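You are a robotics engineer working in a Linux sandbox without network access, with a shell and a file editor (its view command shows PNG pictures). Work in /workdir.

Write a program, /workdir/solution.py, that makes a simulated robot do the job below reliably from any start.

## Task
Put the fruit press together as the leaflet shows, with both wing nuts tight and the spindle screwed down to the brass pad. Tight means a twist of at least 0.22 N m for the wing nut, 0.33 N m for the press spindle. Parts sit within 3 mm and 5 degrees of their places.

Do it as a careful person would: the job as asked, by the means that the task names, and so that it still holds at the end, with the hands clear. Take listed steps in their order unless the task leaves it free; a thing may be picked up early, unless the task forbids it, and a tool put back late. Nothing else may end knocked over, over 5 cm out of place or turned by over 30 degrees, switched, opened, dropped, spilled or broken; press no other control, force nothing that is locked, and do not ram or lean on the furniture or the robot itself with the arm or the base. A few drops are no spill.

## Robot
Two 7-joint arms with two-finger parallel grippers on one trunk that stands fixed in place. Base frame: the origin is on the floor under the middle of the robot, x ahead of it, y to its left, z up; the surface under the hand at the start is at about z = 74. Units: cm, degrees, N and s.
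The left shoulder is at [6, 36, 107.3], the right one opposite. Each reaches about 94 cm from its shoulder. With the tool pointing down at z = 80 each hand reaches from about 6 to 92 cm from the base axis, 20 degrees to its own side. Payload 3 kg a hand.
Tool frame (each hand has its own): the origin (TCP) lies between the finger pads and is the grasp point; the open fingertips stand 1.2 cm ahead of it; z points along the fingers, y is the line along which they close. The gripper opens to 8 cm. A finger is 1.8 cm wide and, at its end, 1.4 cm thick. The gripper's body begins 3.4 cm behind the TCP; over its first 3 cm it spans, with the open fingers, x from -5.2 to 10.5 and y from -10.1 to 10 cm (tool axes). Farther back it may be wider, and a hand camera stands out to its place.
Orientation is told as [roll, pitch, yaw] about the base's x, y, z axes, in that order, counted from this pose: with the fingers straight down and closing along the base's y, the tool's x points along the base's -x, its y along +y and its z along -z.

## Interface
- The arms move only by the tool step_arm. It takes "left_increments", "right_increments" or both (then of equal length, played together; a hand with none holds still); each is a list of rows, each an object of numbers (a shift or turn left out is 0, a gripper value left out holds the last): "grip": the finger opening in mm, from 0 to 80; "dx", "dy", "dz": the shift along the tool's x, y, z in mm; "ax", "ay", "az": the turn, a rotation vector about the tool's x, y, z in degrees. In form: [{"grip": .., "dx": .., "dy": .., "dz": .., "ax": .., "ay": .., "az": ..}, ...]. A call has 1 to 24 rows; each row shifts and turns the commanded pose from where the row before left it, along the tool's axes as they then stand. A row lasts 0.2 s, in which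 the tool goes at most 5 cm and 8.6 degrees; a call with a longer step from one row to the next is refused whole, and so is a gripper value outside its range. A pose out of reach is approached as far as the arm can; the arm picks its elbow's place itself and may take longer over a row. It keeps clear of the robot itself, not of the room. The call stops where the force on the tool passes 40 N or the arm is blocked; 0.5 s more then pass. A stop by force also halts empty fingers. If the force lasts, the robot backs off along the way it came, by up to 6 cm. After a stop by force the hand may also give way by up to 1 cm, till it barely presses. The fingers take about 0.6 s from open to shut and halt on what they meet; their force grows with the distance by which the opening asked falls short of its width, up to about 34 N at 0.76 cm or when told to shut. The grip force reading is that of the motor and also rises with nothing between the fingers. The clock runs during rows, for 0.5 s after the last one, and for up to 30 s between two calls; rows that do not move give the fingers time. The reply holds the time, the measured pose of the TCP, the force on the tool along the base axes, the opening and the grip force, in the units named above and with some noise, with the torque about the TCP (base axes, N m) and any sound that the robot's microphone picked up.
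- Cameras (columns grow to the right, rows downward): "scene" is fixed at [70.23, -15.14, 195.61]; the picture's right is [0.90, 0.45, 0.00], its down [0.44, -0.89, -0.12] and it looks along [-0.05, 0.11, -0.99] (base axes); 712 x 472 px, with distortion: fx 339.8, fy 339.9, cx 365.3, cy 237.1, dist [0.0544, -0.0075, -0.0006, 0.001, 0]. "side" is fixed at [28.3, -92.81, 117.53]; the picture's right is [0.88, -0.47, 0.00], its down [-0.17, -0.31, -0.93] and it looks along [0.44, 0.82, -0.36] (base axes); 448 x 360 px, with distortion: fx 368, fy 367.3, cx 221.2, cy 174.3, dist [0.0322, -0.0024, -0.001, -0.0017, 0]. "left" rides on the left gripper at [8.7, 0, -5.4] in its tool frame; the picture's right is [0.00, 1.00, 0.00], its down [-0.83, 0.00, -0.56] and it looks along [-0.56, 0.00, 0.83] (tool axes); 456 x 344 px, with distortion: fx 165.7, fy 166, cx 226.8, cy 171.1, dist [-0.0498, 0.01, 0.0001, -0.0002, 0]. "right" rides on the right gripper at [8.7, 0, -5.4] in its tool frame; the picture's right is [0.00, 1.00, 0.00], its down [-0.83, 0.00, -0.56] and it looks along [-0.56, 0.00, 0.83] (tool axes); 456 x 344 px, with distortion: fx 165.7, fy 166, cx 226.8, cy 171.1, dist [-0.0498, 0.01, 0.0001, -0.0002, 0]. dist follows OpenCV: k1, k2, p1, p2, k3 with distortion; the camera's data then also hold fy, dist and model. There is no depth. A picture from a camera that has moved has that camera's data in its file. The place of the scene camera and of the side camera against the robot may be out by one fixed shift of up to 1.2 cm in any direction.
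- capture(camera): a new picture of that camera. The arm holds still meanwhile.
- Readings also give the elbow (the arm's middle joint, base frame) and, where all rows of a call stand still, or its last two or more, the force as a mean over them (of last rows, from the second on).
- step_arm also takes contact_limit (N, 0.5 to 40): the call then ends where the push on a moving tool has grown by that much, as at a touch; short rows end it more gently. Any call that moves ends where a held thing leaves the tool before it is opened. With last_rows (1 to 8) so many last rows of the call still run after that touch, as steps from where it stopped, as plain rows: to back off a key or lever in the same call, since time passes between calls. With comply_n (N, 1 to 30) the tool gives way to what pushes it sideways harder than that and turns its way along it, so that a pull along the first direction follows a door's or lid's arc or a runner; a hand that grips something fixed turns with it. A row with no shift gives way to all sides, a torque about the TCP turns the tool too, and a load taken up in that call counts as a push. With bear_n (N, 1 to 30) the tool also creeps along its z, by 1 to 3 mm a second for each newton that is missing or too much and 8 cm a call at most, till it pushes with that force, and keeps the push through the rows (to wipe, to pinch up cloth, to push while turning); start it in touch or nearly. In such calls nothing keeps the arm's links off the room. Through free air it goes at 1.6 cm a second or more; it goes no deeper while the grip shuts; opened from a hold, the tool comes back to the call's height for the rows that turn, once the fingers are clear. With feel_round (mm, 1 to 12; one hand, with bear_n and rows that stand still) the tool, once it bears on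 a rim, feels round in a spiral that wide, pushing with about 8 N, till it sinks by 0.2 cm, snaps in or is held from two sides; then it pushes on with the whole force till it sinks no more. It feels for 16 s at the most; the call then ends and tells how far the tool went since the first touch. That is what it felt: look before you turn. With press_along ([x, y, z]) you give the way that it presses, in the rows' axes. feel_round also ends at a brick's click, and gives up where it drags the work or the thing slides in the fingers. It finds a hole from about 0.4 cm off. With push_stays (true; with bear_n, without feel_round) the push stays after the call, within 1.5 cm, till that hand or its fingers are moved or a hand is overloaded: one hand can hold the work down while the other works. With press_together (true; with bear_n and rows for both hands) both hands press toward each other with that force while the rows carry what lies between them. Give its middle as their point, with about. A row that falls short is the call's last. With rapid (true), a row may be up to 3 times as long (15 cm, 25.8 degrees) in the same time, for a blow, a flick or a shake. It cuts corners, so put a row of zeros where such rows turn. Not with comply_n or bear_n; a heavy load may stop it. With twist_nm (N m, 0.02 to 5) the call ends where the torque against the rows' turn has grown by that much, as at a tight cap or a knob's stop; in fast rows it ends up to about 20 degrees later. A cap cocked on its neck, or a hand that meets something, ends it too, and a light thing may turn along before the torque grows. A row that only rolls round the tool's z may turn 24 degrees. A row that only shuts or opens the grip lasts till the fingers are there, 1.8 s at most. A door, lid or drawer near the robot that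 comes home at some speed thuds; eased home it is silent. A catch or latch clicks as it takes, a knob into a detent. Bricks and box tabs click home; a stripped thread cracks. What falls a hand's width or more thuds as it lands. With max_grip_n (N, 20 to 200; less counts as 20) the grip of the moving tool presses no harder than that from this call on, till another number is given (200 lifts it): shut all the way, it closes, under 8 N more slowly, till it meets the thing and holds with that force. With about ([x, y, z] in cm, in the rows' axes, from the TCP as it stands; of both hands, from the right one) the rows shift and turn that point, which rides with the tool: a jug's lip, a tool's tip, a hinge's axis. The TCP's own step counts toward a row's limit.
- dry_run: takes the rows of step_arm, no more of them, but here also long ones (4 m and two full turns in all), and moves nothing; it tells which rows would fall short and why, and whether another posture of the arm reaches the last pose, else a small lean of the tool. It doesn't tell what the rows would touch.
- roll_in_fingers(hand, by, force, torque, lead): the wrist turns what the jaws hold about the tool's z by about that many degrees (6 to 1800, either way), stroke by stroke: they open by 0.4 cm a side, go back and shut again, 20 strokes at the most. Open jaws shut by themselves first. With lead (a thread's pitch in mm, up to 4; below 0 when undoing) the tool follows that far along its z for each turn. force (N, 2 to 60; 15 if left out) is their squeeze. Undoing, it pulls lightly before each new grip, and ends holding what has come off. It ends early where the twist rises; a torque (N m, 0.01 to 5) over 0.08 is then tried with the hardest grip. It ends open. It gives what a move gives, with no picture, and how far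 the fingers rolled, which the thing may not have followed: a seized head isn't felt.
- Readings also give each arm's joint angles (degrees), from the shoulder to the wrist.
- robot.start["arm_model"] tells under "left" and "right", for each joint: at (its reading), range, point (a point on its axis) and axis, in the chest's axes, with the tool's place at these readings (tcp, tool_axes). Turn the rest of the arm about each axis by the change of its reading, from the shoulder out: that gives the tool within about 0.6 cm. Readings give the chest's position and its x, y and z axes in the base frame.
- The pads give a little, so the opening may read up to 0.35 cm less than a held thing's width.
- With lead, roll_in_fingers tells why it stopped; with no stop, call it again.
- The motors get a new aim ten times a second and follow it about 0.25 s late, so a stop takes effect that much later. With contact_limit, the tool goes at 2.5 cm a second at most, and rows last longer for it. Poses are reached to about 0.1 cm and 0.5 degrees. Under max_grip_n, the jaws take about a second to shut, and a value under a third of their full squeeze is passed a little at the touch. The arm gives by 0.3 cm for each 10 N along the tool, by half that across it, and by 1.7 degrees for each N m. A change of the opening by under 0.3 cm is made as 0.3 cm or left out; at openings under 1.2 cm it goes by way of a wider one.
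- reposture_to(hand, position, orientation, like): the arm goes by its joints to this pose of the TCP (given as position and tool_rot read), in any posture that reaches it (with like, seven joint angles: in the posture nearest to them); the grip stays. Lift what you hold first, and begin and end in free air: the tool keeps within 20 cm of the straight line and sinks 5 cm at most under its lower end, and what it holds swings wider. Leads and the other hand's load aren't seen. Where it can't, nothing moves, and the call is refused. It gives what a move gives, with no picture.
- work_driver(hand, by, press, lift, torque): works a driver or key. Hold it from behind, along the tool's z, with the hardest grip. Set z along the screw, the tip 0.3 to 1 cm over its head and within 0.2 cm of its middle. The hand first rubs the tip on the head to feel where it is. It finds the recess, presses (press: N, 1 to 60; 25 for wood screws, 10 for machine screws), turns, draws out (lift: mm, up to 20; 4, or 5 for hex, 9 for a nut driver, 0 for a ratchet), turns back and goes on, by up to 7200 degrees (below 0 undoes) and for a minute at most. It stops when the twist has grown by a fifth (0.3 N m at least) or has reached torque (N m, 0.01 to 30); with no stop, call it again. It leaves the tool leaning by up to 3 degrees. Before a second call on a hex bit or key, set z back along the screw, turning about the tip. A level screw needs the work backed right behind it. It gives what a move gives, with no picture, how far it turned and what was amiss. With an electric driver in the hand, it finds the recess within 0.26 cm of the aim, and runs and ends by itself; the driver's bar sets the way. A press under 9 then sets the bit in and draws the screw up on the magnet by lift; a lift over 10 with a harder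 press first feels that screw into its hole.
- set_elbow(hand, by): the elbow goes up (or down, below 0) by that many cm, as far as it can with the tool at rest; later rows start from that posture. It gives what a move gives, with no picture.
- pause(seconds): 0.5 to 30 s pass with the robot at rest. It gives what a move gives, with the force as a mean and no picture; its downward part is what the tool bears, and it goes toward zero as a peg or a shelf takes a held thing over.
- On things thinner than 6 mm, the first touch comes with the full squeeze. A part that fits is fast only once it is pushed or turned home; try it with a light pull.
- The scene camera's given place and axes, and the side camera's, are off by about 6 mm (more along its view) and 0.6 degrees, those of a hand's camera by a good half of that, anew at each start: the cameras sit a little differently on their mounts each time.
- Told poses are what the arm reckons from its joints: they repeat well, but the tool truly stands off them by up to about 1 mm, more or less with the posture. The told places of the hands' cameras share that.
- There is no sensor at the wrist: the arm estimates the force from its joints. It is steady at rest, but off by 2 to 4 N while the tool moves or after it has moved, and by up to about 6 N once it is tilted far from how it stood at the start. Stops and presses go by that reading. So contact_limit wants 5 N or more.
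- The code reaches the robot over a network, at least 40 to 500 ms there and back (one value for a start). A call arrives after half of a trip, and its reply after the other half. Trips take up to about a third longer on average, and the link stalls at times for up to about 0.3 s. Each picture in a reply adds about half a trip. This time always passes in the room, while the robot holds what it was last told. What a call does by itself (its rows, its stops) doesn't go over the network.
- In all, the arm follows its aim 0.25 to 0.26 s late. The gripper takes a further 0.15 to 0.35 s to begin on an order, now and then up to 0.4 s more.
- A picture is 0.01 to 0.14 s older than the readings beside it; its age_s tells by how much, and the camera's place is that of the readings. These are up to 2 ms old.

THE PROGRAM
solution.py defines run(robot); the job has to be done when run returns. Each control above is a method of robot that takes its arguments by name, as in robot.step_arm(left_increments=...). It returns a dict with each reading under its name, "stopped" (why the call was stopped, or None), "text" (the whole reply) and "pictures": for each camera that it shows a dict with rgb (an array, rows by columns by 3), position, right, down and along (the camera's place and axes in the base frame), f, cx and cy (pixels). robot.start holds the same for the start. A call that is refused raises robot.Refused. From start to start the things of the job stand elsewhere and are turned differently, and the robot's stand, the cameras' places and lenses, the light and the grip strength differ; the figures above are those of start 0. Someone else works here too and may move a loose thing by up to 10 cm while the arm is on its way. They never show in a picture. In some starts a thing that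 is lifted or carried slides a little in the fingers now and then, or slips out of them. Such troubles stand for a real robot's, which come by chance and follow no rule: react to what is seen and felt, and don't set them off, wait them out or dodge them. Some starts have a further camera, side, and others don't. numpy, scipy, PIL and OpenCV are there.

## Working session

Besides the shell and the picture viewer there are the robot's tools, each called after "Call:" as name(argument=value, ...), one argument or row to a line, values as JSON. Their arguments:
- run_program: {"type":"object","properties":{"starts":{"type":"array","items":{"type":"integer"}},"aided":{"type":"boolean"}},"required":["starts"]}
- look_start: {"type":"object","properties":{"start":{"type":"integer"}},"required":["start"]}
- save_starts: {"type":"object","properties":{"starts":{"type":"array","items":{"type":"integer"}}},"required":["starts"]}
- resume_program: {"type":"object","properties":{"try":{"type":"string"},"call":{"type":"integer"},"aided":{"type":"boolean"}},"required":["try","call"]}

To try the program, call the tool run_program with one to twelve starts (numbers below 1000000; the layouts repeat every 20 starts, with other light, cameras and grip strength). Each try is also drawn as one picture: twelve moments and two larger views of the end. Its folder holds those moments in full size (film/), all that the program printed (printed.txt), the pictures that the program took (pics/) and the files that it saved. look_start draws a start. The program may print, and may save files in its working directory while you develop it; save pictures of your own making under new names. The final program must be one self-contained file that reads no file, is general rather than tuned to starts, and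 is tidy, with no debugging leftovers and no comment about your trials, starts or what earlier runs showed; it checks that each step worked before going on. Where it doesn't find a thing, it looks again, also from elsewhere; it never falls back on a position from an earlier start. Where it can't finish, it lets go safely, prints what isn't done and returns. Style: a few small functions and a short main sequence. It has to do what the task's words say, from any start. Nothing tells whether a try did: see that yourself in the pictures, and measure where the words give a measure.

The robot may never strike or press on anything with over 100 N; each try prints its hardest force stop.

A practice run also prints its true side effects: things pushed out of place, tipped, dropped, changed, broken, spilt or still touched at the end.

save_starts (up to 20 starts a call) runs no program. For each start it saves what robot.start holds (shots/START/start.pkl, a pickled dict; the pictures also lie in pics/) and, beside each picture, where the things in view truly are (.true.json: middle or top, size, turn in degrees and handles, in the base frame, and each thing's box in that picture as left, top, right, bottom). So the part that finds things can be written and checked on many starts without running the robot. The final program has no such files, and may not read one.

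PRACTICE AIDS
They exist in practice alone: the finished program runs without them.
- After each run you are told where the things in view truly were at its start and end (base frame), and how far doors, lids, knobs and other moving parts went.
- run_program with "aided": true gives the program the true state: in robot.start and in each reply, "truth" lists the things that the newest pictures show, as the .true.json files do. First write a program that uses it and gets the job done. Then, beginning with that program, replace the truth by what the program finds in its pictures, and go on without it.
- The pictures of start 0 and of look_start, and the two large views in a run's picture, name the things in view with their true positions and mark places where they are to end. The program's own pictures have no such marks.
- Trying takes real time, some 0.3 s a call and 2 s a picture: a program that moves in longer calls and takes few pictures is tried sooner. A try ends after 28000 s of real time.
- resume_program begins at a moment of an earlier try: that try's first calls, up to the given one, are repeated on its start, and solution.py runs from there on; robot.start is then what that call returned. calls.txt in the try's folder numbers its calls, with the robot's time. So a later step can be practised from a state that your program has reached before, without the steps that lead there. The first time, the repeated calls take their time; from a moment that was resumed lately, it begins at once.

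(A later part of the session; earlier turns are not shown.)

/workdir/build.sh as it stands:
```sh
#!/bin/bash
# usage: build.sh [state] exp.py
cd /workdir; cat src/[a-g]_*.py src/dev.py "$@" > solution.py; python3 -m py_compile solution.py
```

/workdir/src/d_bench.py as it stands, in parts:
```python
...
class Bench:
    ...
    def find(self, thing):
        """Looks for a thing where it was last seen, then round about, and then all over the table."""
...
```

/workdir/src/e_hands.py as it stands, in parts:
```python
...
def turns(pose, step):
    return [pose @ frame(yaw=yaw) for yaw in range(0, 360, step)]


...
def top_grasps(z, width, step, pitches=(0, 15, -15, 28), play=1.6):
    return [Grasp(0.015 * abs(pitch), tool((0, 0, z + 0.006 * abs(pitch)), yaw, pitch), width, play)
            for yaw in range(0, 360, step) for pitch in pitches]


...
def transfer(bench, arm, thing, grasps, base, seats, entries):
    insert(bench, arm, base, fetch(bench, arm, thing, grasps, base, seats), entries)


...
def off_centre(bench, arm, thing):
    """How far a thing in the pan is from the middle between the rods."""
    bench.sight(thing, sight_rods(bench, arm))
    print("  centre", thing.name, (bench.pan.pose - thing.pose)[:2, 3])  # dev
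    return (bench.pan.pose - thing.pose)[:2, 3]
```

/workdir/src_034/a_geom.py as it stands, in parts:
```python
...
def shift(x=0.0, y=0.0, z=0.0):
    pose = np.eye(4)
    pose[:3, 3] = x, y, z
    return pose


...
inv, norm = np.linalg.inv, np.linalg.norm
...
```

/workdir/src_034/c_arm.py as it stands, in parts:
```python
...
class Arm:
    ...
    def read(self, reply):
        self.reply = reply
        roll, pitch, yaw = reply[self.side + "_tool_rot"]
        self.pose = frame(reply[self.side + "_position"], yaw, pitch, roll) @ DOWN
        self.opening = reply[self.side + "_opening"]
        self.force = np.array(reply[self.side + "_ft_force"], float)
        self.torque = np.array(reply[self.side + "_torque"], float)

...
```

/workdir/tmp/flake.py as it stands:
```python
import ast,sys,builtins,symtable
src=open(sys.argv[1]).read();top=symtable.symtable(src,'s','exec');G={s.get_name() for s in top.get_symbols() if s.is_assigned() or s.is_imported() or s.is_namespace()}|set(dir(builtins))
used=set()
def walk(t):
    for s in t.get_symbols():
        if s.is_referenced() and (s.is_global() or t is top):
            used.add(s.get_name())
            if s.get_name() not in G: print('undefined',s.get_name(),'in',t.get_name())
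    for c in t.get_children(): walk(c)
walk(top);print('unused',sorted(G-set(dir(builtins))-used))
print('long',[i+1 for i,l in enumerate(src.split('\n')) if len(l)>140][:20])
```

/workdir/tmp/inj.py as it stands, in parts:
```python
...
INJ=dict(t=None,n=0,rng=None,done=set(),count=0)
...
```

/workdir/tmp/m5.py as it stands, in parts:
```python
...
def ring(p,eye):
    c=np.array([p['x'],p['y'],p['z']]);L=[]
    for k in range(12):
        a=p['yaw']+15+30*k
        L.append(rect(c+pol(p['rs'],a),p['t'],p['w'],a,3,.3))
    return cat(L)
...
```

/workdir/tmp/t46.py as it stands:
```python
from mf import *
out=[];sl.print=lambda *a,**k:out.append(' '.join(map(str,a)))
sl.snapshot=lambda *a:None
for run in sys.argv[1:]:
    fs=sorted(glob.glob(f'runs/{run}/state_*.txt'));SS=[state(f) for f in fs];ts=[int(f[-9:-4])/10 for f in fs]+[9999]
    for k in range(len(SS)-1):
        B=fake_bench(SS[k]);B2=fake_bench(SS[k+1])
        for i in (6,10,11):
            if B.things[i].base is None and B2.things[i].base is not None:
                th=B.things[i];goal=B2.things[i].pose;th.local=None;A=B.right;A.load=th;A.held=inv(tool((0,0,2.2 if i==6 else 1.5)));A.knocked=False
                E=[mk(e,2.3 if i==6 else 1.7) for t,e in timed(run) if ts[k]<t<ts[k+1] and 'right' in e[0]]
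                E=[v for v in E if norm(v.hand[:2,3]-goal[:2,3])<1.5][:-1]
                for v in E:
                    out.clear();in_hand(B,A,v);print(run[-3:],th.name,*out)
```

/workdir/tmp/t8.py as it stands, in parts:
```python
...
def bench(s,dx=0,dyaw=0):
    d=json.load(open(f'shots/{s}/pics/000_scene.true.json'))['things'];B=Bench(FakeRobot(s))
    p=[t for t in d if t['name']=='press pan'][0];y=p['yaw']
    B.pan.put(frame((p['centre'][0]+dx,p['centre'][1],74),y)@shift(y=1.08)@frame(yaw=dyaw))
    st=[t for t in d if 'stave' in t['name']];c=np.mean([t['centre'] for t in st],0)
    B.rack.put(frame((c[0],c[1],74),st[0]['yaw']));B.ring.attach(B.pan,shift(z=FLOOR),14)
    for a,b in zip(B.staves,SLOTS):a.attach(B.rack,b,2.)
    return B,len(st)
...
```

```bash
cd /workdir && cat src/f_screw.py src/g_job.py src/dev.py; cat tmp/mf.py tmp/sl.py
```

```text
# ---------------------------------------------------------------- threads

def stroke(hand, axis, angle, lead=0.0, step=22.5):
    """Poses of a hand that turns clockwise about an upright axis and follows a thread."""
    count = max(1, int(np.ceil(abs(angle) / step)))
    return [shift(*axis, -lead * part / 360) @ frame(yaw=-part) @ shift(*-axis) @ hand for part in np.linspace(0, angle, count + 1)[1:]]


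def wound_back(arm, place):
    """The heading from which the wrist can turn farthest clockwise."""
    return arm.azimuth(place) - 45 * arm.sign + 140


def catch_thread(arm, axis, lead):
    """Presses the load on its thread and turns it in. Tells whether it then holds against a light pull."""
    arm.move(up(arm.aim, -0.18))
    arm.send(arm.rows(stroke(arm.aim, axis, 270, lead, 15)))
    show(arm, "  turned in")  # dev
    turned_in = arm.pose
    arm.move(up(turned_in, 0.55))
    show(arm, "  pulled")  # dev
    holds = arm.pose[2, 3] < turned_in[2, 3] + 0.25
    arm.move(turned_in)
    return holds


def resists(arm, axis):
    """Turns on in small steps. Tells whether the twist rises well over what counts as tight."""
    twists = [0, 0]
    for _ in range(20):
        arm.send(arm.rows(stroke(arm.aim, axis, 2.5)) + [{}, {}])
        twists.append(arm.torque[2])
        if twists[-1] > 0.95 or np.mean(twists[-3:]) > 0.6 or len(twists) > 7 and np.mean(twists[-6:]) < 0.12:
            break
    print("  twists", np.array(twists[2:]))  # dev
    return twists[-1] > 0.95 or np.mean(twists[-3:]) > 0.6 or np.mean(twists[-6:]) > 0.45


def regrip(arm, axis, height, angle, lift, width):
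    """Lets go of the load, turns back by that angle and takes it again. It tries again a little further on if it misses."""
    for angle in (angle, -30, -30):
        end = tool((*axis, height), heading(arm.pose @ DOWN))
        poses = [up(end, lift), *stroke(up(end, lift), axis, -angle)]
        arm.send([{"grip": 52.0}] + arm.rows(poses + [up(poses[-1], -lift)]) + [{}, {"grip": 0.0}])
        if abs(arm.opening - width) < 0.4:
            return
    raise Setback(f"the fingers missed the {arm.load.name}")


def screw_down(arm, axis, lead, heights, lift, expected):
    """Turns the load by half turns until it is tight, gripping it between those heights. It is to take about the expected turns."""
    width, last, turned, doubted = arm.opening, wound_back(arm, arm.pose) - 225, 0, False
    for _ in range(int(3 * expected) + 8):
        if arm.angles(arm.pose)[2] < last + 60:
            regrip(arm, axis, np.clip(arm.aim[2, 3], *heights), 180, lift, width)
        before, angle = arm.pose, arm.angles(arm.aim)[2] - last
        stopped = arm.send(arm.rows(stroke(arm.aim, axis, angle, lead, 22.5 if turned < 0.6 * expected - 0.5 else 11)), twist_nm=0.45)
        turned += (arm.angles(before)[2] - arm.angles(arm.pose)[2]) / 360
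        show(arm, "  stroke %s %.2f" % (axis, turned))  # dev
        if stopped and resists(arm, axis):
            if turned > 0.7 * expected or doubted:
                return turned > 0.4 * expected
            regrip(arm, axis, np.clip(arm.aim[2, 3], *heights), 0, 0, width)
            doubted = True
        elif not stopped and abs(angle - 180) < 50:
            axis = 0.3 * axis + 0.35 * (before + arm.pose)[:2, 3]
    raise Setback(f"the {arm.load.name} does not get tight")


def fasten(bench, arm, thing, grasps, top, lead, travel, lift):
    """Takes a thing and screws it down by that travel, on the thread that begins at a place on the crossbar."""
    bar = bench.bar
    fetch(bench, arm, thing, grasps, bar, turns(top, 45))
    seat = top @ frame(yaw=wound_back(arm, bar.pose @ top) - heading(bar.pose @ top @ inv(arm.held) @ DOWN))
    bench.cross(arm, up(bar.pose @ seat, 1) @ inv(arm.held))
    for aside in ASIDE[:8]:
        line_up(bench, arm, bar, seat, 0.9)
        goal = beside(arm, bar.pose @ seat, aside)
        arm.go(up(goal, 0.6) @ inv(arm.held))
        touched = arm.move(up(goal, -0.6) @ inv(arm.held), pace=0.15, contact_limit=6)
        print("  touch at", (arm.pose @ arm.held - goal)[2, 3])  # dev
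        if touched and catch_thread(arm, goal[:2, 3], lead):
            break
    else:
        raise Setback(f"the {thing.name} does not catch its thread")
    height = goal[2, 3] + grasps[0].pose[2, 3]
    if not screw_down(arm, goal[:2, 3], lead, (height - travel + 0.1, height - 0.2), lift, travel / lead - 0.75):
        print(f"The {thing.name} got tight sooner than it should have; it may not be all the way down.")
    thing.attach(bar, up(top, -travel) @ frame(yaw=heading(arm.pose @ arm.held) - heading(bar.pose)), 0)
    release(arm, 3.2)
    verify_dev(bench, arm, thing)  # dev


# ---------------------------------------------------------------- the steps of the leaflet

def seat_ring(bench):
    bench.find(bench.ring)
    sight_rods(bench, bench.left)
    transfer(bench, bench.left, bench.ring, wall_grasps(6.15, 1.5, 2.2), bench.pan, turns(shift(z=FLOOR), 180),
             [ROD_TOP - FLOOR, SHOULDER - FLOOR])


def vacant(bench, base, seats):
    return [seat for seat in seats if all(apart(seat, stave.local) > 1.5 for stave in bench.staves if stave.base is base)]


def move_stave(bench, arm, stave, base, seats):
    grasps = [Grasp(abs(x) + 0.02 * abs(pitch), tool((x, 0, 9.6 + 0.006 * abs(pitch)), yaw, pitch), 1.0, 1.6)
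              for x in (0, 0.6, -0.6) for yaw in (0, 180) for pitch in (0, 7, -7, 15, -15, 26, -26, 36)]
    transfer(bench, arm, stave, grasps, base, [turn for seat in seats for turn in turns(seat, 180)], [1.6 if base is bench.ring else 2.0])


def seat_stave(bench, stave):
    """Fills the free socket farthest from the left arm; one beyond its reach by way of the right arm."""
    ring, left, right = bench.ring, bench.left, bench.right
    free = vacant(bench, ring, SOCKETS)
    goal = max(free, key=lambda socket: apart(ring.pose @ socket, shift(*left.shoulder)))
    try:
        move_stave(bench, left, stave, ring, [goal])
    except NoWay:
        move_stave(bench, left, stave, ring, [socket for socket in free if right.stretch(ring.pose @ socket @ tool((0, 0, 20))) < -4])
        move_stave(bench, right, stave, ring, [goal])


def seat_hoop(bench):
    transfer(bench, bench.right, bench.hoop, wall_grasps(6.1, 1.45, 2.1), bench.ring, turns(shift(z=9.15), 15), [1.25])


def seat_ram(bench):
    bench.find(bench.ram)
    middle = shift(*np.clip(off_centre(bench, bench.right, bench.ring), -0.12, 0.12)) @ bench.ring.pose
    transfer(bench, bench.right, bench.ram, top_grasps(10.1, 3.8, 15), bench.ring, turns(inv(bench.ring.pose) @ middle, 15), [10.9, 2.0])


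def centre_ram(bench):
    """The ram has much play in the ring: slides it to the middle if it stands off."""
    arm, ram = bench.right, bench.ram
    for _ in range(3):
        miss = off_centre(bench, arm, ram)
        if norm(miss) < 0.18:
            break
        grasp, middle = choose(bench, arm, ram, top_grasps(9.9, 3.8, 15, (0, 15, -15)), [shift(*miss) @ ram.pose])
        bench.travel(arm, over(grasp.on(ram.pose), 3), grip=5.4)
        arm.go(grasp.on(ram.pose), pace=1)
        arm.grip(0)
        arm.go(shift(*miss) @ arm.aim)
        ram.put(middle, ram.base)
        release(arm, 1.6)


def seat_pad(bench):
    transfer(bench, bench.right, bench.pad, top_grasps(2.2, 2.35, 15, (0, 15, -15, 25)), bench.ram, turns(shift(z=10.1), 15), [0.7])


def seat_bar(bench):
    bench.find(bench.bar)
    centre_ram(bench)
    transfer(bench, bench.right, bench.bar, top_grasps(1.5, 3.2, 180, (0,), 2.0), bench.pan, turns(shift(z=SHOULDER), 180),
             [ROD_TOP - SHOULDER])


def fasten_nut(bench, nut, rod):
    top = rod @ shift(z=ROD_TOP - SHOULDER)
    arm = bench.right if bench.right.stretch(bench.bar.pose @ top @ tool((0, 0, 6))) < -1 else bench.left
    fasten(bench, arm, nut, top_grasps(1.5, 1.7, 180, (0,), 1.9), top, 0.15, 1.0, 0)


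def stand_spindle(bench):
    """Takes the spindle by its shaft and stands it in the block, from where it can be taken by its head."""
    arm, block = bench.right, bench.block
    grasps = [Grasp(cost, frame(yaw=roll) @ inv(LYING) @ tool((2.7, 0, 1.6), 0, pitch), 1.3, 1.6)
              for cost, pitch in ((0, -20), (0.3, -13))
              for roll in ((0,) if bench.spindle.rest is LYING else (0, 20, -20, 180, 160, 200))]
    seat = fetch(bench, arm, bench.spindle, grasps, block, turns(shift(z=0.6), 15))
    bench.travel(arm, up(block.pose @ seat, 3) @ inv(arm.held) @ shift(z=-7))
    bench.sight(block, [arm.look()], 6, (SPINDLE, arm.pose @ arm.held))
    insert(bench, arm, block, seat, [3.0])


def fasten_spindle(bench):
    arm, spindle, grasps = bench.right, bench.spindle, [Grasp(0, tool((0, 0, 7.9), yaw), 2.35, 2.0) for yaw in (90, 270)]
    bench.find(spindle)
    if not handy(bench, arm, spindle, grasps, spindle.pose, np.inf):
        stand_spindle(bench)
    fasten(bench, arm, spindle, grasps, shift(z=1.2), 0.4, 1.7, 2.0)


# ---------------------------------------------------------------- setbacks

def ways_to_rest(thing):
    """Groups of poses in which a fallen thing may be let go on the table, the best first.
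    A squat thing drops upright from a lean, and a nut also from the tip of a wing."""
    def leaning(angle, *yaws):
        poses = [frame(pitch=angle) @ frame(yaw=yaw + half) for yaw in yaws for half in (0, 180)]
        return [up(pose, -carry(pose, thing.shape.skin)[:, 2].min()) for pose in poses]

    groups = {PAD: [leaning(20, 0) + leaning(160, 0), leaning(35, 0) + leaning(145, 0)], STAVE: [leaning(90, 0, 90)],
              NUT: [leaning(25, 90), leaning(90, 0), leaning(90, 10, -10), leaning(90, 90)]}
    return [[rest, rest @ thing.twin] for rest in thing.rests] + groups.get(thing.shape, [])


def retrieve(bench, thing):
    """Looks for a thing that has fallen and brings it a step nearer to standing on the table."""
    if not bench.search(thing) or not thing.askew:
        return
    print("  lies", thing.name, six(thing.pose @ shift(*thing.shape.middle)))  # dev
    movable = [stave for stave in bench.staves if stave.base and bench.ring.base and not bench.hoop.base]
    arms = sorted(bench.arms, key=lambda arm: arm is not bench.nearer(thing))
    for ignored, rest, arm in itertools.product(([], movable), ways_to_rest(thing), arms):
        places = [place for place in bench.free_places(thing, rest)
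                  if thing.marks or strain(bench.left, tool(carry(place, STAVE.middle) + (0, 0, 5)), 12) < 0.6]
        try:
            grasp, place = choose(bench, arm, thing, pinches(thing), places, ignored)
        except NoWay:
            continue
        staves = in_the_way(grasp.on(thing.pose), grasp.width + grasp.play, ignored)
        print("  in the way", len(staves))  # dev
        if staves:
            return clear_away(bench, staves)
        take(bench, arm, thing, grasp)
        return set_down(bench, arm, place)
    raise NoWay(f"no way to pick up the fallen {thing.name}")


def clear_away(bench, staves):
    """Moves staves from the rack to the ring, or from the ring back to the rack."""
    for stave in staves:
        if stave.base is bench.rack:
            seat_stave(bench, stave)
        else:
            move_stave(bench, bench.left, stave, bench.rack, vacant(bench, bench.rack, SLOTS))


def unload(bench, arm):
    """Puts the load on a free place; failing that, lowers it where it is until it touches and lets go."""
    def cost(place):
        return strain(arm, place @ inv(arm.held), 16) + crowding(bench, place @ inv(arm.held), arm.opening + 1.6, thing, place)

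    thing = arm.load
    with contextlib.suppress(Setback):
        stuck = arm.move(up(arm.aim, 3), pace=0.5, contact_limit=15)
        place = min(bench.free_places(thing, thing.rests), key=cost, default=None)
        if not stuck and place is not None and cost(place) < np.inf:
            set_down(bench, arm, place)
    if arm.load:
        thing.lose(arm.pose[:2, 3])
        arm.load = None
        arm.move(up(arm.aim, TABLE + 1.6 - arm.aim[2, 3]), pace=0.5, contact_limit=7)
        thing.lay(arm.pose @ arm.held, askew=True)
        release(arm, 2)


def recover(bench):
    """Frees the hands, and takes no place for granted any more."""
    for arm in bench.arms:
        if arm.busy: snapshot(View(arm.robot.capture(camera=arm.side)["pictures"][arm.side], arm), [], "setback")  # dev
        try:
            if arm.load:
                unload(bench, arm)
            elif arm.busy:
                arm.move(arm.within_reach(up(arm.aim, 3), 0.3), pace=1, grip=min(8, arm.opening + 2))
        except Setback as setback:
            print(f"Setback: {setback}.")
    for thing in bench.things:
        thing.sure = False


# ---------------------------------------------------------------- the job

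def steps(bench):
    """What is still to do, first things first."""
    if bench.top is None:
        yield "the survey of the table", Bench.survey
    for arm, thing in ((bench.right, bench.bar), (bench.left, bench.ring)):
        if not arm.calibrated:
            yield f"the check of the {arm.side} camera", Bench.calibrate, arm, thing
    for thing in bench.things:
        if thing.askew:
            yield f"picking up the {thing.name}", retrieve, thing
    if not bench.ring.base:
        yield "the ring", seat_ring
    for stave in sorted(bench.staves, key=lambda stave: (bool(stave.base), stave.pose[1, 3])):
        if stave.base is not bench.ring:
            yield "the staves", seat_stave, stave
    for thing, step in ((bench.hoop, seat_hoop), (bench.ram, seat_ram), (bench.pad, seat_pad), (bench.bar, seat_bar)):
        if not thing.base:
            yield f"the {thing.name}", step
    nuts = sorted((nut for nut in bench.nuts if not nut.base), key=lambda nut: np.inf if nut.local is None else nut.pose[1, 3] - nut.pose[0, 3])
    rods = [rod for rod in RODS if all(apart(rod, nut.local) > 5 for nut in bench.nuts if nut.base)]
    for nut, rod in zip(nuts, sorted(rods, key=lambda rod: (bench.bar.pose @ rod)[1, 3])):
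        yield "the wing nuts", fasten_nut, nut, rod
    if bench.spindle.base is not bench.bar:
        yield "the spindle", fasten_spindle


def run(robot):
    bench, setbacks = Bench(robot), collections.Counter()
    for _ in range(150):
        name, step, *args = next(steps(bench), (None, None))
        progress = sum(thing.base in (bench.pan, bench.ring, bench.ram, bench.bar) for thing in bench.things)
        if not step or setbacks[progress] >= 10:
            break
        print("#####", step.__name__); bench.left.send([{}]); dump(bench)  # dev
        try:
            step(bench, *args)
        except Setback as setback:
            print(f"Setback with {name}: {setback}.")
            setbacks[progress] += 1
            recover(bench)
    with contextlib.suppress(Setback):
        bench.park(bench.left if bench.left.busy else bench.right)
    print(f"Not done: {name} and all that follows." if step else "The press is together.")


# ---- development helpers
import pickle, time, os
np.set_printoptions(precision=2, suppress=True, linewidth=200)
_print=print
def print(*a,**k):
    if os.path.exists('solution.py') and os.path.exists('build.sh'): return _print(*a,**k)
    with open('log.txt','a') as f: _print(*a,file=f)
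    if str(a[0]).startswith(('Setback','Not done','The ','@@@ GIVE')): _print(*a)
def six(T): return np.r_[T[:3,3],Rotation.from_matrix(T[:3,:3]).as_euler('xyz',degrees=True)]
def show(A,t=''):
    r=A.reply
    print(t,'t=%.1f'%r['clock'],six(A.pose@DOWN),'F',A.force,'T',A.torque,'open',A.opening,r[A.side+'_finger_force'],(r['stopped'] or '')[:60],
          {k:v for k,v in r.items() if not k.startswith(('left','right','chest')) and k not in('text','pictures','clock','stopped','truth') and not k.startswith('stopped')} or '')
def overlay(view,items,scale=3,crop=True,others=()):
    im=cv2.resize(np.clip(255*(view.rgb/255)**.75,0,255).astype(np.uint8)[:,:,::-1],None,fx=scale,fy=scale,interpolation=cv2.INTER_CUBIC);al=[]
    for shape,pose in items:
        e=shape.edges(carry(inv(pose),view.camera[:3,3]));P=carry(pose,e[:,:3]);P=P[view.shows(P,others)]
        uv=view.pixels(P);al.append(uv)
        for u,v in (uv+.5)*scale-.5: cv2.circle(im,(int(round(u)),int(round(v))),1,(0,255,0),-1)
    uv=np.vstack(al) if al else []
    if crop and len(uv):
        a=np.clip(uv.min(0)-14,0,None).astype(int)*scale;b=(uv.max(0)+14).astype(int)*scale;im=im[a[1]:b[1],a[0]:b[0]]
    return im
def save(name,view,items,**k): cv2.imwrite(name+'.png',overlay(view,items,**k))
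def lit(T): return 'np.array(%s)'%np.round(T,6).tolist()
SHOT=itertools.count()
def snapshot(view,items,tag):
    n=next(SHOT);cv2.imwrite('s%03d_%s.jpg'%(n,tag),overlay(view,items,scale=2,crop=False));print('    [s%03d]'%n)
def state_of(B):
    ix=lambda t:B.things.index(t) if t else None
    L=lambda m:None if m is None else np.asarray(m).tolist()
    return dict(things=[(ix(t.base),L(t.local)) for t in B.things],extra=[(float(t.height),t.depth,t.sure,t.askew,[(ix(b),L(s),d) for b,s,d in t.seats]) for t in B.things],
            arms=[(L(a.skew),ix(a.load),L(a.held),a.busy,a.calibrated) for a in B.arms],top=L(B.top))
def dump(B):
    t=max(B.left.reply['clock'],B.right.reply['clock']);open('state_%05.0f.txt'%(t*10),'w').write('STATE='+repr(state_of(B))+'\n');print('=== state at',t)
def restore(B,S=None):
    S=S or STATE
    if S.get('top') and np.ndim(S['top'])==3 or not S.get('top'):
        S=dict(S);sw=lambda L:L[:7]+[L[8],L[7]]+L[9:];ix={7:8,8:7}
        S['things']=[(ix.get(b,b),l) for b,l in sw(S['things'])];S['extra']=[(*e[:4],[(ix.get(b,b),s,d) for b,s,d in e[4]]) if len(e)>3 else e for e in sw(S['extra'])]
        S['arms']=[(s,ix.get(l,l),*r) for s,l,*r in S['arms']];S['top']=ConvexHull(np.array(S['top'])[:,0]).equations.tolist() if S.get('top') else None
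    for t,(b,l) in zip(B.things,S['things']): t.base,t.local=None if b is None else B.things[b],None if l is None else np.array(l)
    for t,e in zip(B.things,S['extra']):
        t.height,t.depth,t.sure=e[:3]
        if len(e)>3: t.askew,t.seats=e[3],[(B.things[b],np.array(s),d) for b,s,d in e[4]]
    for a,(s,l,h,b,*c) in zip(B.arms,S['arms']): a.skew,a.load,a.held,a.busy,a.calibrated=np.array(s),None if l is None else B.things[l],None if h is None else np.array(h),b,(c or [True])[0]
    B.top=np.array(S['top']) if S.get('top') else None
SEARCH=itertools.count()
def keep_search(B,thing,views,at,score,pose):
    n=next(SEARCH);truth=views[-1].arm.reply.get('truth')
    pickle.dump(dict(state=state_of(B),thing=B.things.index(thing),views=[v.raw for v in views],at=at,truth=truth,pose=pose),open('search_%02d.pkl'%n,'wb'))
    if pose is None: return print('  search',n,'nothing')
    print('  search',n,round(score,2),six(pose@shift(*thing.shape.middle)))
    snapshot(views[-2],[(thing.shape,pose)],'search')
def verify_dev(B,arm,thing):
    view=arm.look();snapshot(view,[(thing.shape,thing.pose)],'screwed')
from sl import *
import sl,json,re,warnings;warnings.simplefilter("ignore")
from scipy.optimize import least_squares
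print=sl._print
def load(run):
    """all hand views of a run in order, with skew, time and opening"""
    S=state(sorted(glob.glob(f'runs/{run}/state_*.txt'))[-1]);out=[]
    for f in sorted(glob.glob(f'runs/{run}/pics/*_left.png')+glob.glob(f'runs/{run}/pics/*_right.png'),key=lambda f:int(f.split('/')[-1].split('_')[0])):
        j=json.load(open(f[:-3]+'json'));out.append((f,j,np.array(S['arms']['right' in f.split('/')[-1]][0])))
    return out
def mk(e,op=8.):
    f,j,sk=e;c=geo.loadpic(f);A=FA(View(c).told@inv(MOUNT),op);A.skew=sk;v=View(c,A);v.file=f;return v
def hand(e):
    j=e[1];T=np.eye(4);T[:3,:3]=np.array([j[k] for k in('right','down','along')]).T;T[:3,3]=j['position'];return T@inv(MOUNT)
def pfit(make,p0,groups,spread,reaches=(4,3,2,2,1.5),pw=3):
    """groups: [views,pose,others]"""
    p=np.array(p0,float);poses=[g[1] for g in groups];sp=np.array(spread,float);fr=np.flatnonzero(sp)
    for r in reaches:
        sh=make(p);M=[[v.match(sh,P,r,g[2]) for v in g[0]] for g,P in zip(groups,poses)]
        # sensitivity of edge points to the parameters: signed distance change
        def res(x,final=False):
            q=x[:len(p)];s2=make(q);out=[]
            for k,(g,P) in enumerate(zip(groups,poses)):
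                d=np.zeros(6);d[fr]=x[len(p)+k*len(fr):][:len(fr)];Q=P@nudge(d)
                for v,(pts,nrm,found,w) in zip(g[0],M[k]):
                    if not len(pts):continue
                    e=s2.edges(carry(inv(Q),v.camera[:3,3]));i=cKDTree(e[:,:3]).query(pts)[1];a=e[i,:3];t=e[i,3:6];a=a+t*((pts-a)*t).sum(1)[:,None]
                    out.append(((v.pixels(carry(Q,a))-found)*nrm).sum(1)*np.sqrt(w))
                out.append(d[fr]/sp[fr])
            return np.concatenate(out+[(q-p0)*pw])
        x0=np.r_[p,np.zeros(len(fr)*len(groups))];e0=res(x0)
        J=np.stack([(res(x0+.02*np.eye(len(x0))[k])-res(x0-.02*np.eye(len(x0))[k]))/.04 for k in range(len(x0))],1);J=np.clip(J,-60,60)
        x=x0+least_squares(lambda d:e0+J@d,0*x0,loss='cauchy',f_scale=.4).x
        for k in range(len(groups)):
            d=np.zeros(6);d[fr]=x[len(p)+k*len(fr):][:len(fr)];poses[k]=poses[k]@nudge(d)
        p=x[:len(p)]
    sh=make(p);print(np.round(p,3).tolist(),[round(fit(sh,P,g[0],np.maximum(sp,0)*.01,2,g[2])[1],2) for g,P in zip(groups,poses)])
    return p,poses
def timed(run):
    """hand views with the robot's time"""
    T=[float(re.search(r'([\d.]+) s',l).group(1)) for l in open(f'runs/{run}/calls.txt') if 'capture' in l]
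    E=load(run)[2:];assert len(T)==len(E),(len(T),len(E));return list(zip(T,E))
import sys,pickle,glob; sys.path.insert(0,'/workdir/tmp')
exec(''.join(open(f).read() for f in sorted(glob.glob('/workdir/src/[a-g]_*.py')))+open('/workdir/src/dev.py').read())
from mont import mont
__all__=[k for k in globals() if not k.startswith("__")]+["FA","survey_views","runviews","state","FakeRobot","fake_bench","load_search","geo"]
class FA:
    def __init__(s,pose,op): s.pose,s.opening,s.skew,s.side=pose,op,np.eye(4),""
def survey_views(f):
    o,s=pickle.load(open(f,'rb')); return [View(p,FA(pose,op)) for _,pose,op,p in o],View(s)
import geo
def runviews(run,side,op=8.0,skew=None):
    A=FA(np.eye(4),op);out=[]
    if skew is not None: A.skew=np.array(skew)
    for f in sorted(glob.glob(f'runs/{run}/pics/*{side}.png'),key=lambda f:int(f.split('/')[-1].split('_')[0])):
        c=geo.loadpic(f);v=View(c);A.pose=v.told@inv(MOUNT);w=View(c,A);w.file=f;out.append(w)
    return out
def state(f):
    d={};exec(open(f).read(),d);return d['STATE']
class FakeRobot:
    class Refused(Exception): pass
    def __init__(s,start=2):
        s.start=pickle.load(open(f'/workdir/shots/{start}/start.pkl','rb'))
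    def dry_run(s,**k): return {}
def fake_bench(S,start=2):
    B=Bench(FakeRobot(start));restore(B,S)
    if B.top is None:
        B.outline_top()
    for a in B.arms:a.busy=False
    return B
def load_search(f):
    d=pickle.load(open(f,'rb'));B=fake_bench(d['state']);V=[]
    for pic,(pose,op,side) in d['views']:
        A=B.left if side=='left' else B.right;A.pose,A.opening=pose,op;V.append(View(pic,A))
    return B,B.things[d['thing']],V,d
```

```bash
cd /workdir && sed -i 's/for k in range(len(SS)-1):/for k in range(1,len(SS)-1):/' tmp/t46.py && time python3 tmp/t46.py 034_start114 034_start112 034_start115 034_start117 2>&1 | cut -c1-220; ./build.sh; python3 tmp/flake.py solution.py; nproc
```

```text
114 pad   held [ 0.06  0.    0.01 -0.    0.01 -0.  ] 0.11   slid? [-0.01  0.01  0.28 -0.    0.01  0.  ] 1.0 True
114 pad   held [ 0.02 -0.01  0.01  0.    0.   -0.  ] 0.89   slid? [-0.   -0.01  0.02  0.   -0.01  0.  ] 0.89 False
114 pad   held [-0. -0.  0.  0. -0. -0.] 1.0   slid? [-0.   -0.    0.01  0.   -0.01 -0.  ] 1.0 False
114 pad   held [-0.   -0.01  0.    0.   -0.   -0.  ] 1.0   slid? [-0.   -0.01  0.    0.   -0.01 -0.  ] 1.0 False
114 pad   held [ 0.   -0.01  0.    0.   -0.   -0.  ] 0.89   slid? [-0.   -0.    0.01  0.   -0.01 -0.  ] 0.89 False
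114 nut   held [-0.07 -0.01 -0.03 -0.01  0.02 -0.  ] 0.81   slid? [ 0.   -0.01 -0.07 -0.    0.02 -0.01] 0.8 False
114 nut   held [-0.01 -0.01 -0.02 -0.01  0.01 -0.07] 0.67   slid? [ 0.01 -0.01 -0.03 -0.01  0.01 -0.07] 0.66 False
114 nut   held [ 0.01 -0.   -0.01 -0.    0.01 -0.08] 0.69   slid? [ 0.01 -0.   -0.01 -0.01  0.02 -0.08] 0.67 False
112 pad   held [-0.02  0.   -0.01 -0.   -0.01 -0.  ] 1.0   slid? [-0.    0.   -0.02 -0.   -0.01  0.  ] 1.0 False
112 pad   held [-0. -0.  0. -0.  0.  0.] 0.94   slid? [0.  0.  0.2 0.  0.  0. ] 0.0 False
112 nut   held [-0.03  0.   -0.02 -0.01 -0.    0.01] 0.72   slid? [ 0.01  0.   -0.05 -0.01  0.01  0.  ] 0.74 False
112 nut   held [ 0.01 -0.   -0.01 -0.01  0.    0.01] 0.7   slid? [ 0.   -0.   -0.01 -0.01  0.02  0.01] 0.7 False
112 nut   held [-0.02 -0.02 -0.02 -0.02  0.03 -0.01] 0.64   slid? [ 0.   -0.02 -0.04 -0.02  0.04 -0.01] 0.66 False
112 nut   held [ 0.01 -0.   -0.01 -0.02  0.02  0.01] 0.68   slid? [ 0.   -0.   -0.   -0.02  0.02  0.01] 0.68 False
115 pad   held [-0.18  0.01 -0.04 -0.   -0.04 -0.  ] 1.0   slid? [ 0.  -0.   0.2  0.   0.  -0. ] 0.0 False
115 pad   held [-0.02  0.   -0.   -0.    0.   -0.  ] 1.0   slid? [ 0.  -0.   0.2  0.  -0.  -0. ] 0.0 False
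115 nut   held [-0.09  0.01 -0.04  0.01  0.02  0.02] 0.78   slid? [ 0.    0.01 -0.1   0.01  0.04  0.01] 0.86 False
115 nut   held [-0.14  0.02 -0.04  0.    0.01  0.06] 0.79   slid? [ 0.    0.04  0.48 -0.    0.    0.04] 0.55 False
115 nut   held [ 0.   -0.   -0.01 -0.    0.    0.04] 0.81   slid? [ 0.   -0.   -0.01 -0.    0.    0.04] 0.81 False
117 pad   held [-0.03  0.   -0.    0.   -0.    0.  ] 0.94   slid? [-0.01  0.   -0.02  0.   -0.    0.  ] 0.94 False
117 pad   held [-0.02  0.    0.01 -0.    0.01 -0.  ] 0.89   slid? [ 0.  -0.   0.2  0.   0.  -0. ] 0.0 False
117 nut   held [ 0.03  0.02 -0.01 -0.    0.02 -0.02] 0.79   slid? [ 0.01  0.02  0.   -0.    0.03 -0.03] 0.81 False
117 nut   held [-0.07  0.01 -0.04 -0.01  0.01 -0.04] 0.79   slid? [ 0.01  0.01 -0.1  -0.02  0.02 -0.04] 0.84 False
undefined STATE in restore
unused ['ROD', 'lit', 'radii', 'restore', 'run', 'save', 'time', 'x']
long [1031, 1097, 1193, 1268, 1779, 1817, 1818, 1820, 1837, 1840, 1845, 1846, 1851, 1856]
2
real	0m4.258s
user	0m4.124s
sys	0m0.292s
```

```bash
cd /workdir && cat tmp/inj.py tmp/cfg.py; cat tmp/scan.py; ls runs | tail -20
```

```text
# ---- drop injection (development only)
INJ=dict(t=None,n=0,rng=None,done=set(),count=0)
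_take,_send,_retrieve,_steps=take,Arm.send,retrieve,steps
def take(bench,arm,thing,grasp):
    askew=thing.askew;_take(bench,arm,thing,grasp)
    if INJ['rng'] is None: INJ['rng']=np.random.default_rng(int(abs(bench.pan.pose[0,3])*1e4)+SEED)
    INJ['t']=None
    if not askew and (id(thing),grasp.width) not in INJ['done']:
        INJ['done'].add((id(thing),grasp.width))
        if INJ['rng'].random()<CHANCE.get(thing.name,0): INJ['t']=arm.reply['clock']+INJ['rng'].uniform(*WHEN)
def send(self,rows,**o):
    if self.load and INJ['t'] is not None and not o:
        k=max(0,int((INJ['t']-self.reply['clock']-.5)/.2))
        if k<len(rows):
            rows=[dict(r) for r in rows[:k+4]];rows[k]['grip']=self.opening*10+7;INJ['t']=None;INJ['count']+=1
            print('@@@ INJECT',self.load.name,'at',six(self.aim)[:3]);_send(self,rows);_send(self,[{},{}]);return _send(self,[{'grip':0.0}])
    return _send(self,rows,**o)
Arm.send=send
def retrieve(bench,thing):
    try:
        _retrieve(bench,thing)
        if thing in bench.staves and not thing.sure and not thing.askew: raise NoWay('not found')
    except NoWay as e:
        print('@@@ GIVE UP',thing.name,e)
        if thing not in bench.staves:
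            INJ['gave']=INJ.get('gave',0)+1
            if INJ['gave']>1: INJ['count']=99
            raise
        thing.askew=False;bench.staves.remove(thing)
def steps(bench):
    if max(a.reply['clock'] for a in bench.arms)>LIMIT or INJ['count']>=99: return
    for s in _steps(bench):
        if s[0]==UNTIL: return
        if s[0] in SKIP: continue
        yield s
_screw=screw_down
def screw_down(arm,*a): return True if arm.load.name=='nut' and SKIP else _screw(arm,*a)

SEED,CHANCE,WHEN,LIMIT,UNTIL,SKIP=0,dict(ring=0.6,ram=0.8,pad=0.9,bar=0.6,nut=0.8,spindle=0.7),(0.0,3.5),1700,None,('the staves','the hoop')
import sys,re,glob,numpy as np
for run in sorted(sum((glob.glob(f'runs/{a}*') for a in sys.argv[1:]),[])):
    L=open(run+'/log.txt').read().split('\n');step='';out=[];tw=[];low=[];turn=None;mins={}
    for n,l in enumerate(L,1):
        if l.startswith('#####'): step=l[6:]
        m=re.match(r'  (sight \w+|held|stands|rods|rolled) .* ([\d.]+)$',l)
        if m:
            k=(m[1]+':'+step.replace('seat_','').replace('fasten_','f_')) ;v=float(m[2])
            if v<mins.get(k,(9,))[0]: mins[k]=(v,n)
        m=re.match(r'  lowered, (\S+) left',l)
        if m and not(-.3<float(m[1])<.3 or step in('seat_ram',) and 2.3<float(m[1])<2.9 or step=='seat_ring' and 12.4<float(m[1])<13): out.append(f'{n}:{step} left {m[1]}')
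        m=re.match(r'  stroke \[.*?\] ([\d.]+) t',l)
        if m: turn=m[1]
        if l.startswith('  twists'): tw.append(turn+' turns '+l[9:][-22:])
        if l.startswith('  touch at') and abs(float(l.split()[-1]))>.3: out.append(f'{n}:{step} touch {float(l.split()[-1]):.2f}')
        if l.startswith('  slid?') and l.endswith('True') or l.startswith(('Setback','dry','  unwind','  centre','  lies','The ','Not','@@@')): out.append(f'{n}:{step} '+l[:110])
        if l.startswith('calibrate'): out.append('cal %s %s'%(re.search(r'\] ([\d.]{4})',l)[1],l[l.rindex('['):]))
    print('=====',run);print(*out,sep='\n');print(*tw,sep='\n');print('low:',*[f'{k} {v[0]}@{v[1]};' for k,v in mins.items() if v[0]<.55])
028_start4
028_start5
029_start5
030_start5
031_start40
031_start47
031_start49
031_start51
032_start12
032_start13
032_start14
032_start15
033_start14
033_start15
033_start17
033_start19
034_start112
034_start114
034_start115
034_start117
```

```bash
cd /workdir && python3 - <<'E'
s=open('tmp/inj.py').read()
s=s.replace("""    if not askew and (id(thing),grasp.width) not in INJ['done']:
        INJ['done'].add((id(thing),grasp.width))
""","""    key=(id(thing),grasp.width)
    if not askew and INJ.setdefault(key,0)<REPEAT.get(thing.name,1):
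        INJ[key]+=1
""")
open('tmp/inj.py','w').write(s)
open('tmp/cfg.py','w').write('''

SEED,CHANCE,WHEN,LIMIT,UNTIL,SKIP=1,dict(pad=1,bar=0.3,nut=0.9,spindle=0.8),(0.0,3.0),1600,None,('the staves','the hoop')
REPEAT=dict(pad=2,nut=1)
def seat_ram(bench):
    bench.find(bench.ram)
    middle = shift(*off_centre(bench, bench.right, bench.ring)) @ shift(0.14,0.14) @ bench.ring.pose
    transfer(bench, bench.right, bench.ram, top_grasps(10.1, 3.8, 15), bench.ring, turns(inv(bench.ring.pose) @ middle, 15), [10.9, 2.0])
''')
E
./build.sh tmp/inj.py tmp/cfg.py; rm -rf src_035; cp -r src src_035
```

```text
(no output)
```

Call:
run_program(
  starts=[3,6,10,16],
  aided=true,
)

```text
start 3: the program ran to its end; ended at 1379 s after 811 calls; force stops 0; side effects: none; picture: runs/035_start3/film.png
truly, at the start (base frame, cm): press pan middle [73.7, 0.0, 82.9], turned -95.0 degrees; socket ring middle [92.2, 35.8, 75.0], turned 134.0 degrees; oak stave middle [57.9, 45.1, 79.6], turned -86.0 degrees; oak stave middle [58.2, 40.5, 79.6], turned -86.0 degrees; oak stave middle [58.5, 35.9, 79.6], turned -86.0 degrees; oak stave middle [58.8, 31.3, 79.6], turned -86.0 degrees; oak stave middle [59.1, 26.7, 79.6], turned -86.0 degrees; oak stave middle [59.4, 22.1, 79.6], turned -86.0 degrees; oak stave middle [63.9, 45.5, 79.6], turned -86.0 degrees; oak stave middle [64.2, 40.9, 79.6], turned -86.0 degrees; oak stave middle [64.5, 36.3, 79.6], turned -86.0 degrees; oak stave middle [64.8, 31.7, 79.6], turned -86.0 degrees; oak stave middle [65.1, 27.1, 79.6], turned -86.0 degrees; oak stave middle [65.4, 22.5, 79.6], turned -86.0 degrees; top hoop middle [86.8, -22.5, 74.7], turned -90.0 degrees; beech ram middle [85.3, -45.5, 79.4], turned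 -165.0 degrees
truly, at the end (base frame, cm): press pan middle [73.8, 0.0, 82.9], turned -96.0 degrees; socket ring middle [75.0, -0.2, 78.0], turned 84.0 degrees; oak stave middle [57.9, 45.1, 79.6], turned -86.0 degrees; oak stave middle [58.2, 40.5, 79.6], turned -86.0 degrees; oak stave middle [58.5, 35.9, 79.6], turned -86.0 degrees; oak stave middle [58.8, 31.3, 79.6], turned -86.0 degrees; oak stave middle [59.1, 26.7, 79.6], turned -86.0 degrees; oak stave middle [59.4, 22.1, 79.6], turned -86.0 degrees; oak stave middle [63.9, 45.5, 79.6], turned -86.0 degrees; oak stave middle [64.2, 40.9, 79.6], turned -86.0 degrees; oak stave middle [64.5, 36.3, 79.6], turned -86.0 degrees; oak stave middle [64.8, 31.7, 79.6], turned -86.0 degrees; oak stave middle [65.1, 27.1, 79.6], turned -86.0 degrees; oak stave middle [65.4, 22.5, 79.6], turned -86.0 degrees; top hoop middle [86.8, -22.5, 74.7], turned -90.0 degrees; beech ram middle [74.9, -0.1, 82.4], turned -140.0 degrees
Setback with the pad: the pad is not where it was.
Setback with the pad: the pad has slipped out of the fingers.
Setback with the pad: the pad has slipped out of the fingers.
Setback with the pad: the pad has slipped out of the fingers.
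Setback with the wing nuts: the nut has slipped out of the fingers.
Setback with the spindle: the spindle has slipped out of the fingers.
Setback with the spindle: the spindle has slipped out of the fingers.
The press is together.

start 6: the program ran to its end; ended at 1044 s after 655 calls; force stops 0; side effects: none; picture: runs/035_start6/film.png
truly, at the start (base frame, cm): press pan middle [65.8, -2.1, 82.9], turned -91.0 degrees; socket ring middle [69.6, 28.6, 75.0], turned 92.0 degrees; oak stave middle [49.6, 37.8, 79.6], turned -93.0 degrees; oak stave middle [49.4, 33.2, 79.6], turned -93.0 degrees; oak stave middle [49.2, 28.6, 79.6], turned -93.0 degrees; oak stave middle [49.0, 24.1, 79.6], turned -93.0 degrees; oak stave middle [48.8, 19.5, 79.6], turned -93.0 degrees; oak stave middle [48.6, 14.9, 79.6], turned -93.0 degrees; oak stave middle [55.6, 37.6, 79.6], turned -93.0 degrees; oak stave middle [55.4, 33.0, 79.6], turned -93.0 degrees; oak stave middle [55.2, 28.4, 79.6], turned -93.0 degrees; oak stave middle [55.0, 23.8, 79.6], turned -93.0 degrees; oak stave middle [54.8, 19.2, 79.6], turned -93.0 degrees; oak stave middle [54.5, 14.6, 79.6], turned -93.0 degrees; top hoop middle [80.4, -26.0, 74.7], turned -89.0 degrees; beech ram middle [84.6, -43.7, 79.4], turned 63.0 degrees
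truly, at the end (base frame, cm): press pan middle [65.8, -2.1, 82.9], turned -91.0 degrees; socket ring middle [66.9, -2.0, 78.0], turned 89.0 degrees; oak stave middle [49.6, 37.8, 79.6], turned -93.0 degrees; oak stave middle [49.4, 33.2, 79.6], turned -93.0 degrees; oak stave middle [49.2, 28.6, 79.6], turned -93.0 degrees; oak stave middle [49.0, 24.1, 79.6], turned -93.0 degrees; oak stave middle [48.8, 19.5, 79.6], turned -93.0 degrees; oak stave middle [48.6, 14.9, 79.6], turned -93.0 degrees; oak stave middle [55.6, 37.6, 79.6], turned -93.0 degrees; oak stave middle [55.4, 33.0, 79.6], turned -93.0 degrees; oak stave middle [55.2, 28.4, 79.6], turned -93.0 degrees; oak stave middle [55.0, 23.8, 79.6], turned -93.0 degrees; oak stave middle [54.8, 19.2, 79.6], turned -93.0 degrees; oak stave middle [54.5, 14.6, 79.6], turned -93.0 degrees; top hoop middle [80.4, -26.0, 74.7], turned -89.0 degrees; beech ram middle [67.1, -2.0, 82.4], turned 92.0 degrees
Setback with the pad: the pad has slipped out of the fingers.
Setback with the pad: the pad has slipped out of the fingers.
Setback with the wing nuts: the nut has slipped out of the fingers.
Setback with the spindle: the spindle has slipped out of the fingers.
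The press is together.

start 10: the program ran to its end; ended at 1398 s after 790 calls; force stops 0; side effects: none; picture: runs/035_start10/film.png
truly, at the start (base frame, cm): press pan middle [60.3, -5.0, 82.9], turned -91.0 degrees; socket ring middle [67.6, 21.1, 75.0], turned 101.0 degrees; oak stave middle [47.4, 41.5, 79.6], turned -88.0 degrees; oak stave middle [47.6, 36.9, 79.6], turned -88.0 degrees; oak stave middle [47.8, 32.3, 79.6], turned -88.0 degrees; oak stave middle [48.0, 27.7, 79.6], turned -88.0 degrees; oak stave middle [48.1, 23.1, 79.6], turned -88.0 degrees; oak stave middle [48.3, 18.5, 79.6], turned -88.0 degrees; oak stave middle [53.4, 41.7, 79.6], turned -88.0 degrees; oak stave middle [53.6, 37.1, 79.6], turned -88.0 degrees; oak stave middle [53.8, 32.5, 79.6], turned -88.0 degrees; oak stave middle [54.0, 27.9, 79.6], turned -88.0 degrees; oak stave middle [54.1, 23.3, 79.6], turned -88.0 degrees; oak stave middle [54.3, 18.7, 79.6], turned -88.0 degrees; top hoop middle [71.5, -29.7, 74.7], turned 168.0 degrees; beech ram middle [66.5, -55.5, 79.4], turned 170.0 degrees
truly, at the end (base frame, cm): press pan middle [60.4, -4.9, 82.9], turned -91.0 degrees; socket ring middle [61.5, -5.0, 78.0], turned 89.0 degrees; oak stave middle [47.4, 41.5, 79.6], turned -88.0 degrees; oak stave middle [47.6, 36.9, 79.6], turned -88.0 degrees; oak stave middle [47.8, 32.3, 79.6], turned -88.0 degrees; oak stave middle [48.0, 27.7, 79.6], turned -88.0 degrees; oak stave middle [48.1, 23.1, 79.6], turned -88.0 degrees; oak stave middle [48.3, 18.5, 79.6], turned -88.0 degrees; oak stave middle [53.4, 41.7, 79.6], turned -88.0 degrees; oak stave middle [53.6, 37.1, 79.6], turned -88.0 degrees; oak stave middle [53.8, 32.5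, 79.6], turned -88.0 degrees; oak stave middle [54.0, 27.9, 79.6], turned -88.0 degrees; oak stave middle [54.1, 23.3, 79.6], turned -88.0 degrees; oak stave middle [54.3, 18.7, 79.6], turned -88.0 degrees; top hoop middle [71.9, -29.6, 74.7], turned 167.0 degrees; beech ram middle [61.6, -5.0, 82.4], turned -161.0 degrees
Setback with the pad: the pad has slipped out of the fingers.
Setback with the pad: the pad has slipped out of the fingers.
Setback with the wing nuts: the nut has slipped out of the fingers.
Setback with the wing nuts: the nut has slipped out of the fingers.
@@@ GIVE UP nut no way to pick up the fallen nut
Setback with picking up the nut: no way to pick up the fallen nut.
Setback with the wing nuts: the nut has slipped out of the fingers.
Setback with the spindle: the spindle has slipped out of the fingers.
Setback with the spindle: the spindle has slipped out of the fingers.
@@@ GIVE UP spindle no way to pick up the fallen spindle
Setback with picking up the spindle: no way to pick up the fallen spindle.
The press is together.

start 16: the program ran to its end; ended at 770 s after 512 calls; force stops 0; side effects: none; picture: runs/035_start16/film.png
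truly, at the start (base frame, cm): press pan middle [54.5, 3.4, 82.9], turned -93.0 degrees; socket ring middle [60.3, 31.1, 75.0], turned -111.0 degrees; oak stave middle [33.5, 47.3, 79.6], turned -95.0 degrees; oak stave middle [33.1, 42.7, 79.6], turned -95.0 degrees; oak stave middle [32.7, 38.2, 79.6], turned -95.0 degrees; oak stave middle [32.2, 33.6, 79.6], turned -95.0 degrees; oak stave middle [31.8, 29.0, 79.6], turned -95.0 degrees; oak stave middle [31.4, 24.4, 79.6], turned -95.0 degrees; oak stave middle [39.5, 46.8, 79.6], turned -95.0 degrees; oak stave middle [39.1, 42.2, 79.6], turned -95.0 degrees; oak stave middle [38.6, 37.6, 79.6], turned -95.0 degrees; oak stave middle [38.2, 33.0, 79.6], turned -95.0 degrees; oak stave middle [37.8, 28.5, 79.6], turned -95.0 degrees; oak stave middle [37.4, 23.9, 79.6], turned -95.0 degrees; top hoop middle [60.9, -18.1, 74.7], turned -177.0 degrees; beech ram middle [56.1, -42.7, 79.4], turned 171.0 degrees
truly, at the end (base frame, cm): press pan middle [54.5, 3.4, 82.9], turned -93.0 degrees; socket ring middle [55.7, 3.3, 78.0], turned -93.0 degrees; oak stave middle [33.5, 47.3, 79.6], turned -95.0 degrees; oak stave middle [33.1, 42.7, 79.6], turned -95.0 degrees; oak stave middle [32.7, 38.2, 79.6], turned -95.0 degrees; oak stave middle [32.2, 33.6, 79.6], turned -95.0 degrees; oak stave middle [31.8, 29.0, 79.6], turned -95.0 degrees; oak stave middle [31.4, 24.4, 79.6], turned -95.0 degrees; oak stave middle [39.5, 46.8, 79.6], turned -95.0 degrees; oak stave middle [39.1, 42.2, 79.6], turned -95.0 degrees; oak stave middle [38.6, 37.6, 79.6], turned -95.0 degrees; oak stave middle [38.2, 33.0, 79.6], turned -95.0 degrees; oak stave middle [37.8, 28.5, 79.6], turned -95.0 degrees; oak stave middle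 [37.4, 23.9, 79.6], turned -95.0 degrees; top hoop middle [60.9, -18.1, 74.7], turned -177.0 degrees; beech ram middle [55.6, 3.5, 82.4], turned -162.0 degrees
Setback with the ring: the ring is not where it was.
Setback with the pad: the pad has slipped out of the fingers.
Setback with the pad: the pad has slipped out of the fingers.
Setback with the pad: the pad is not where it was.
Setback with the pad: the pad is not where it was.
Setback with the pad: the pad is not where it was.
Setback with the pad: the pad is not where it was.
Setback with the pad: the pad is not where it was.
Setback with the pad: the pad is not where it was.
Setback with the pad: the pad is not where it was.
Setback with the pad: the pad is not where it was.
Not done: the pad and all that follows.
```

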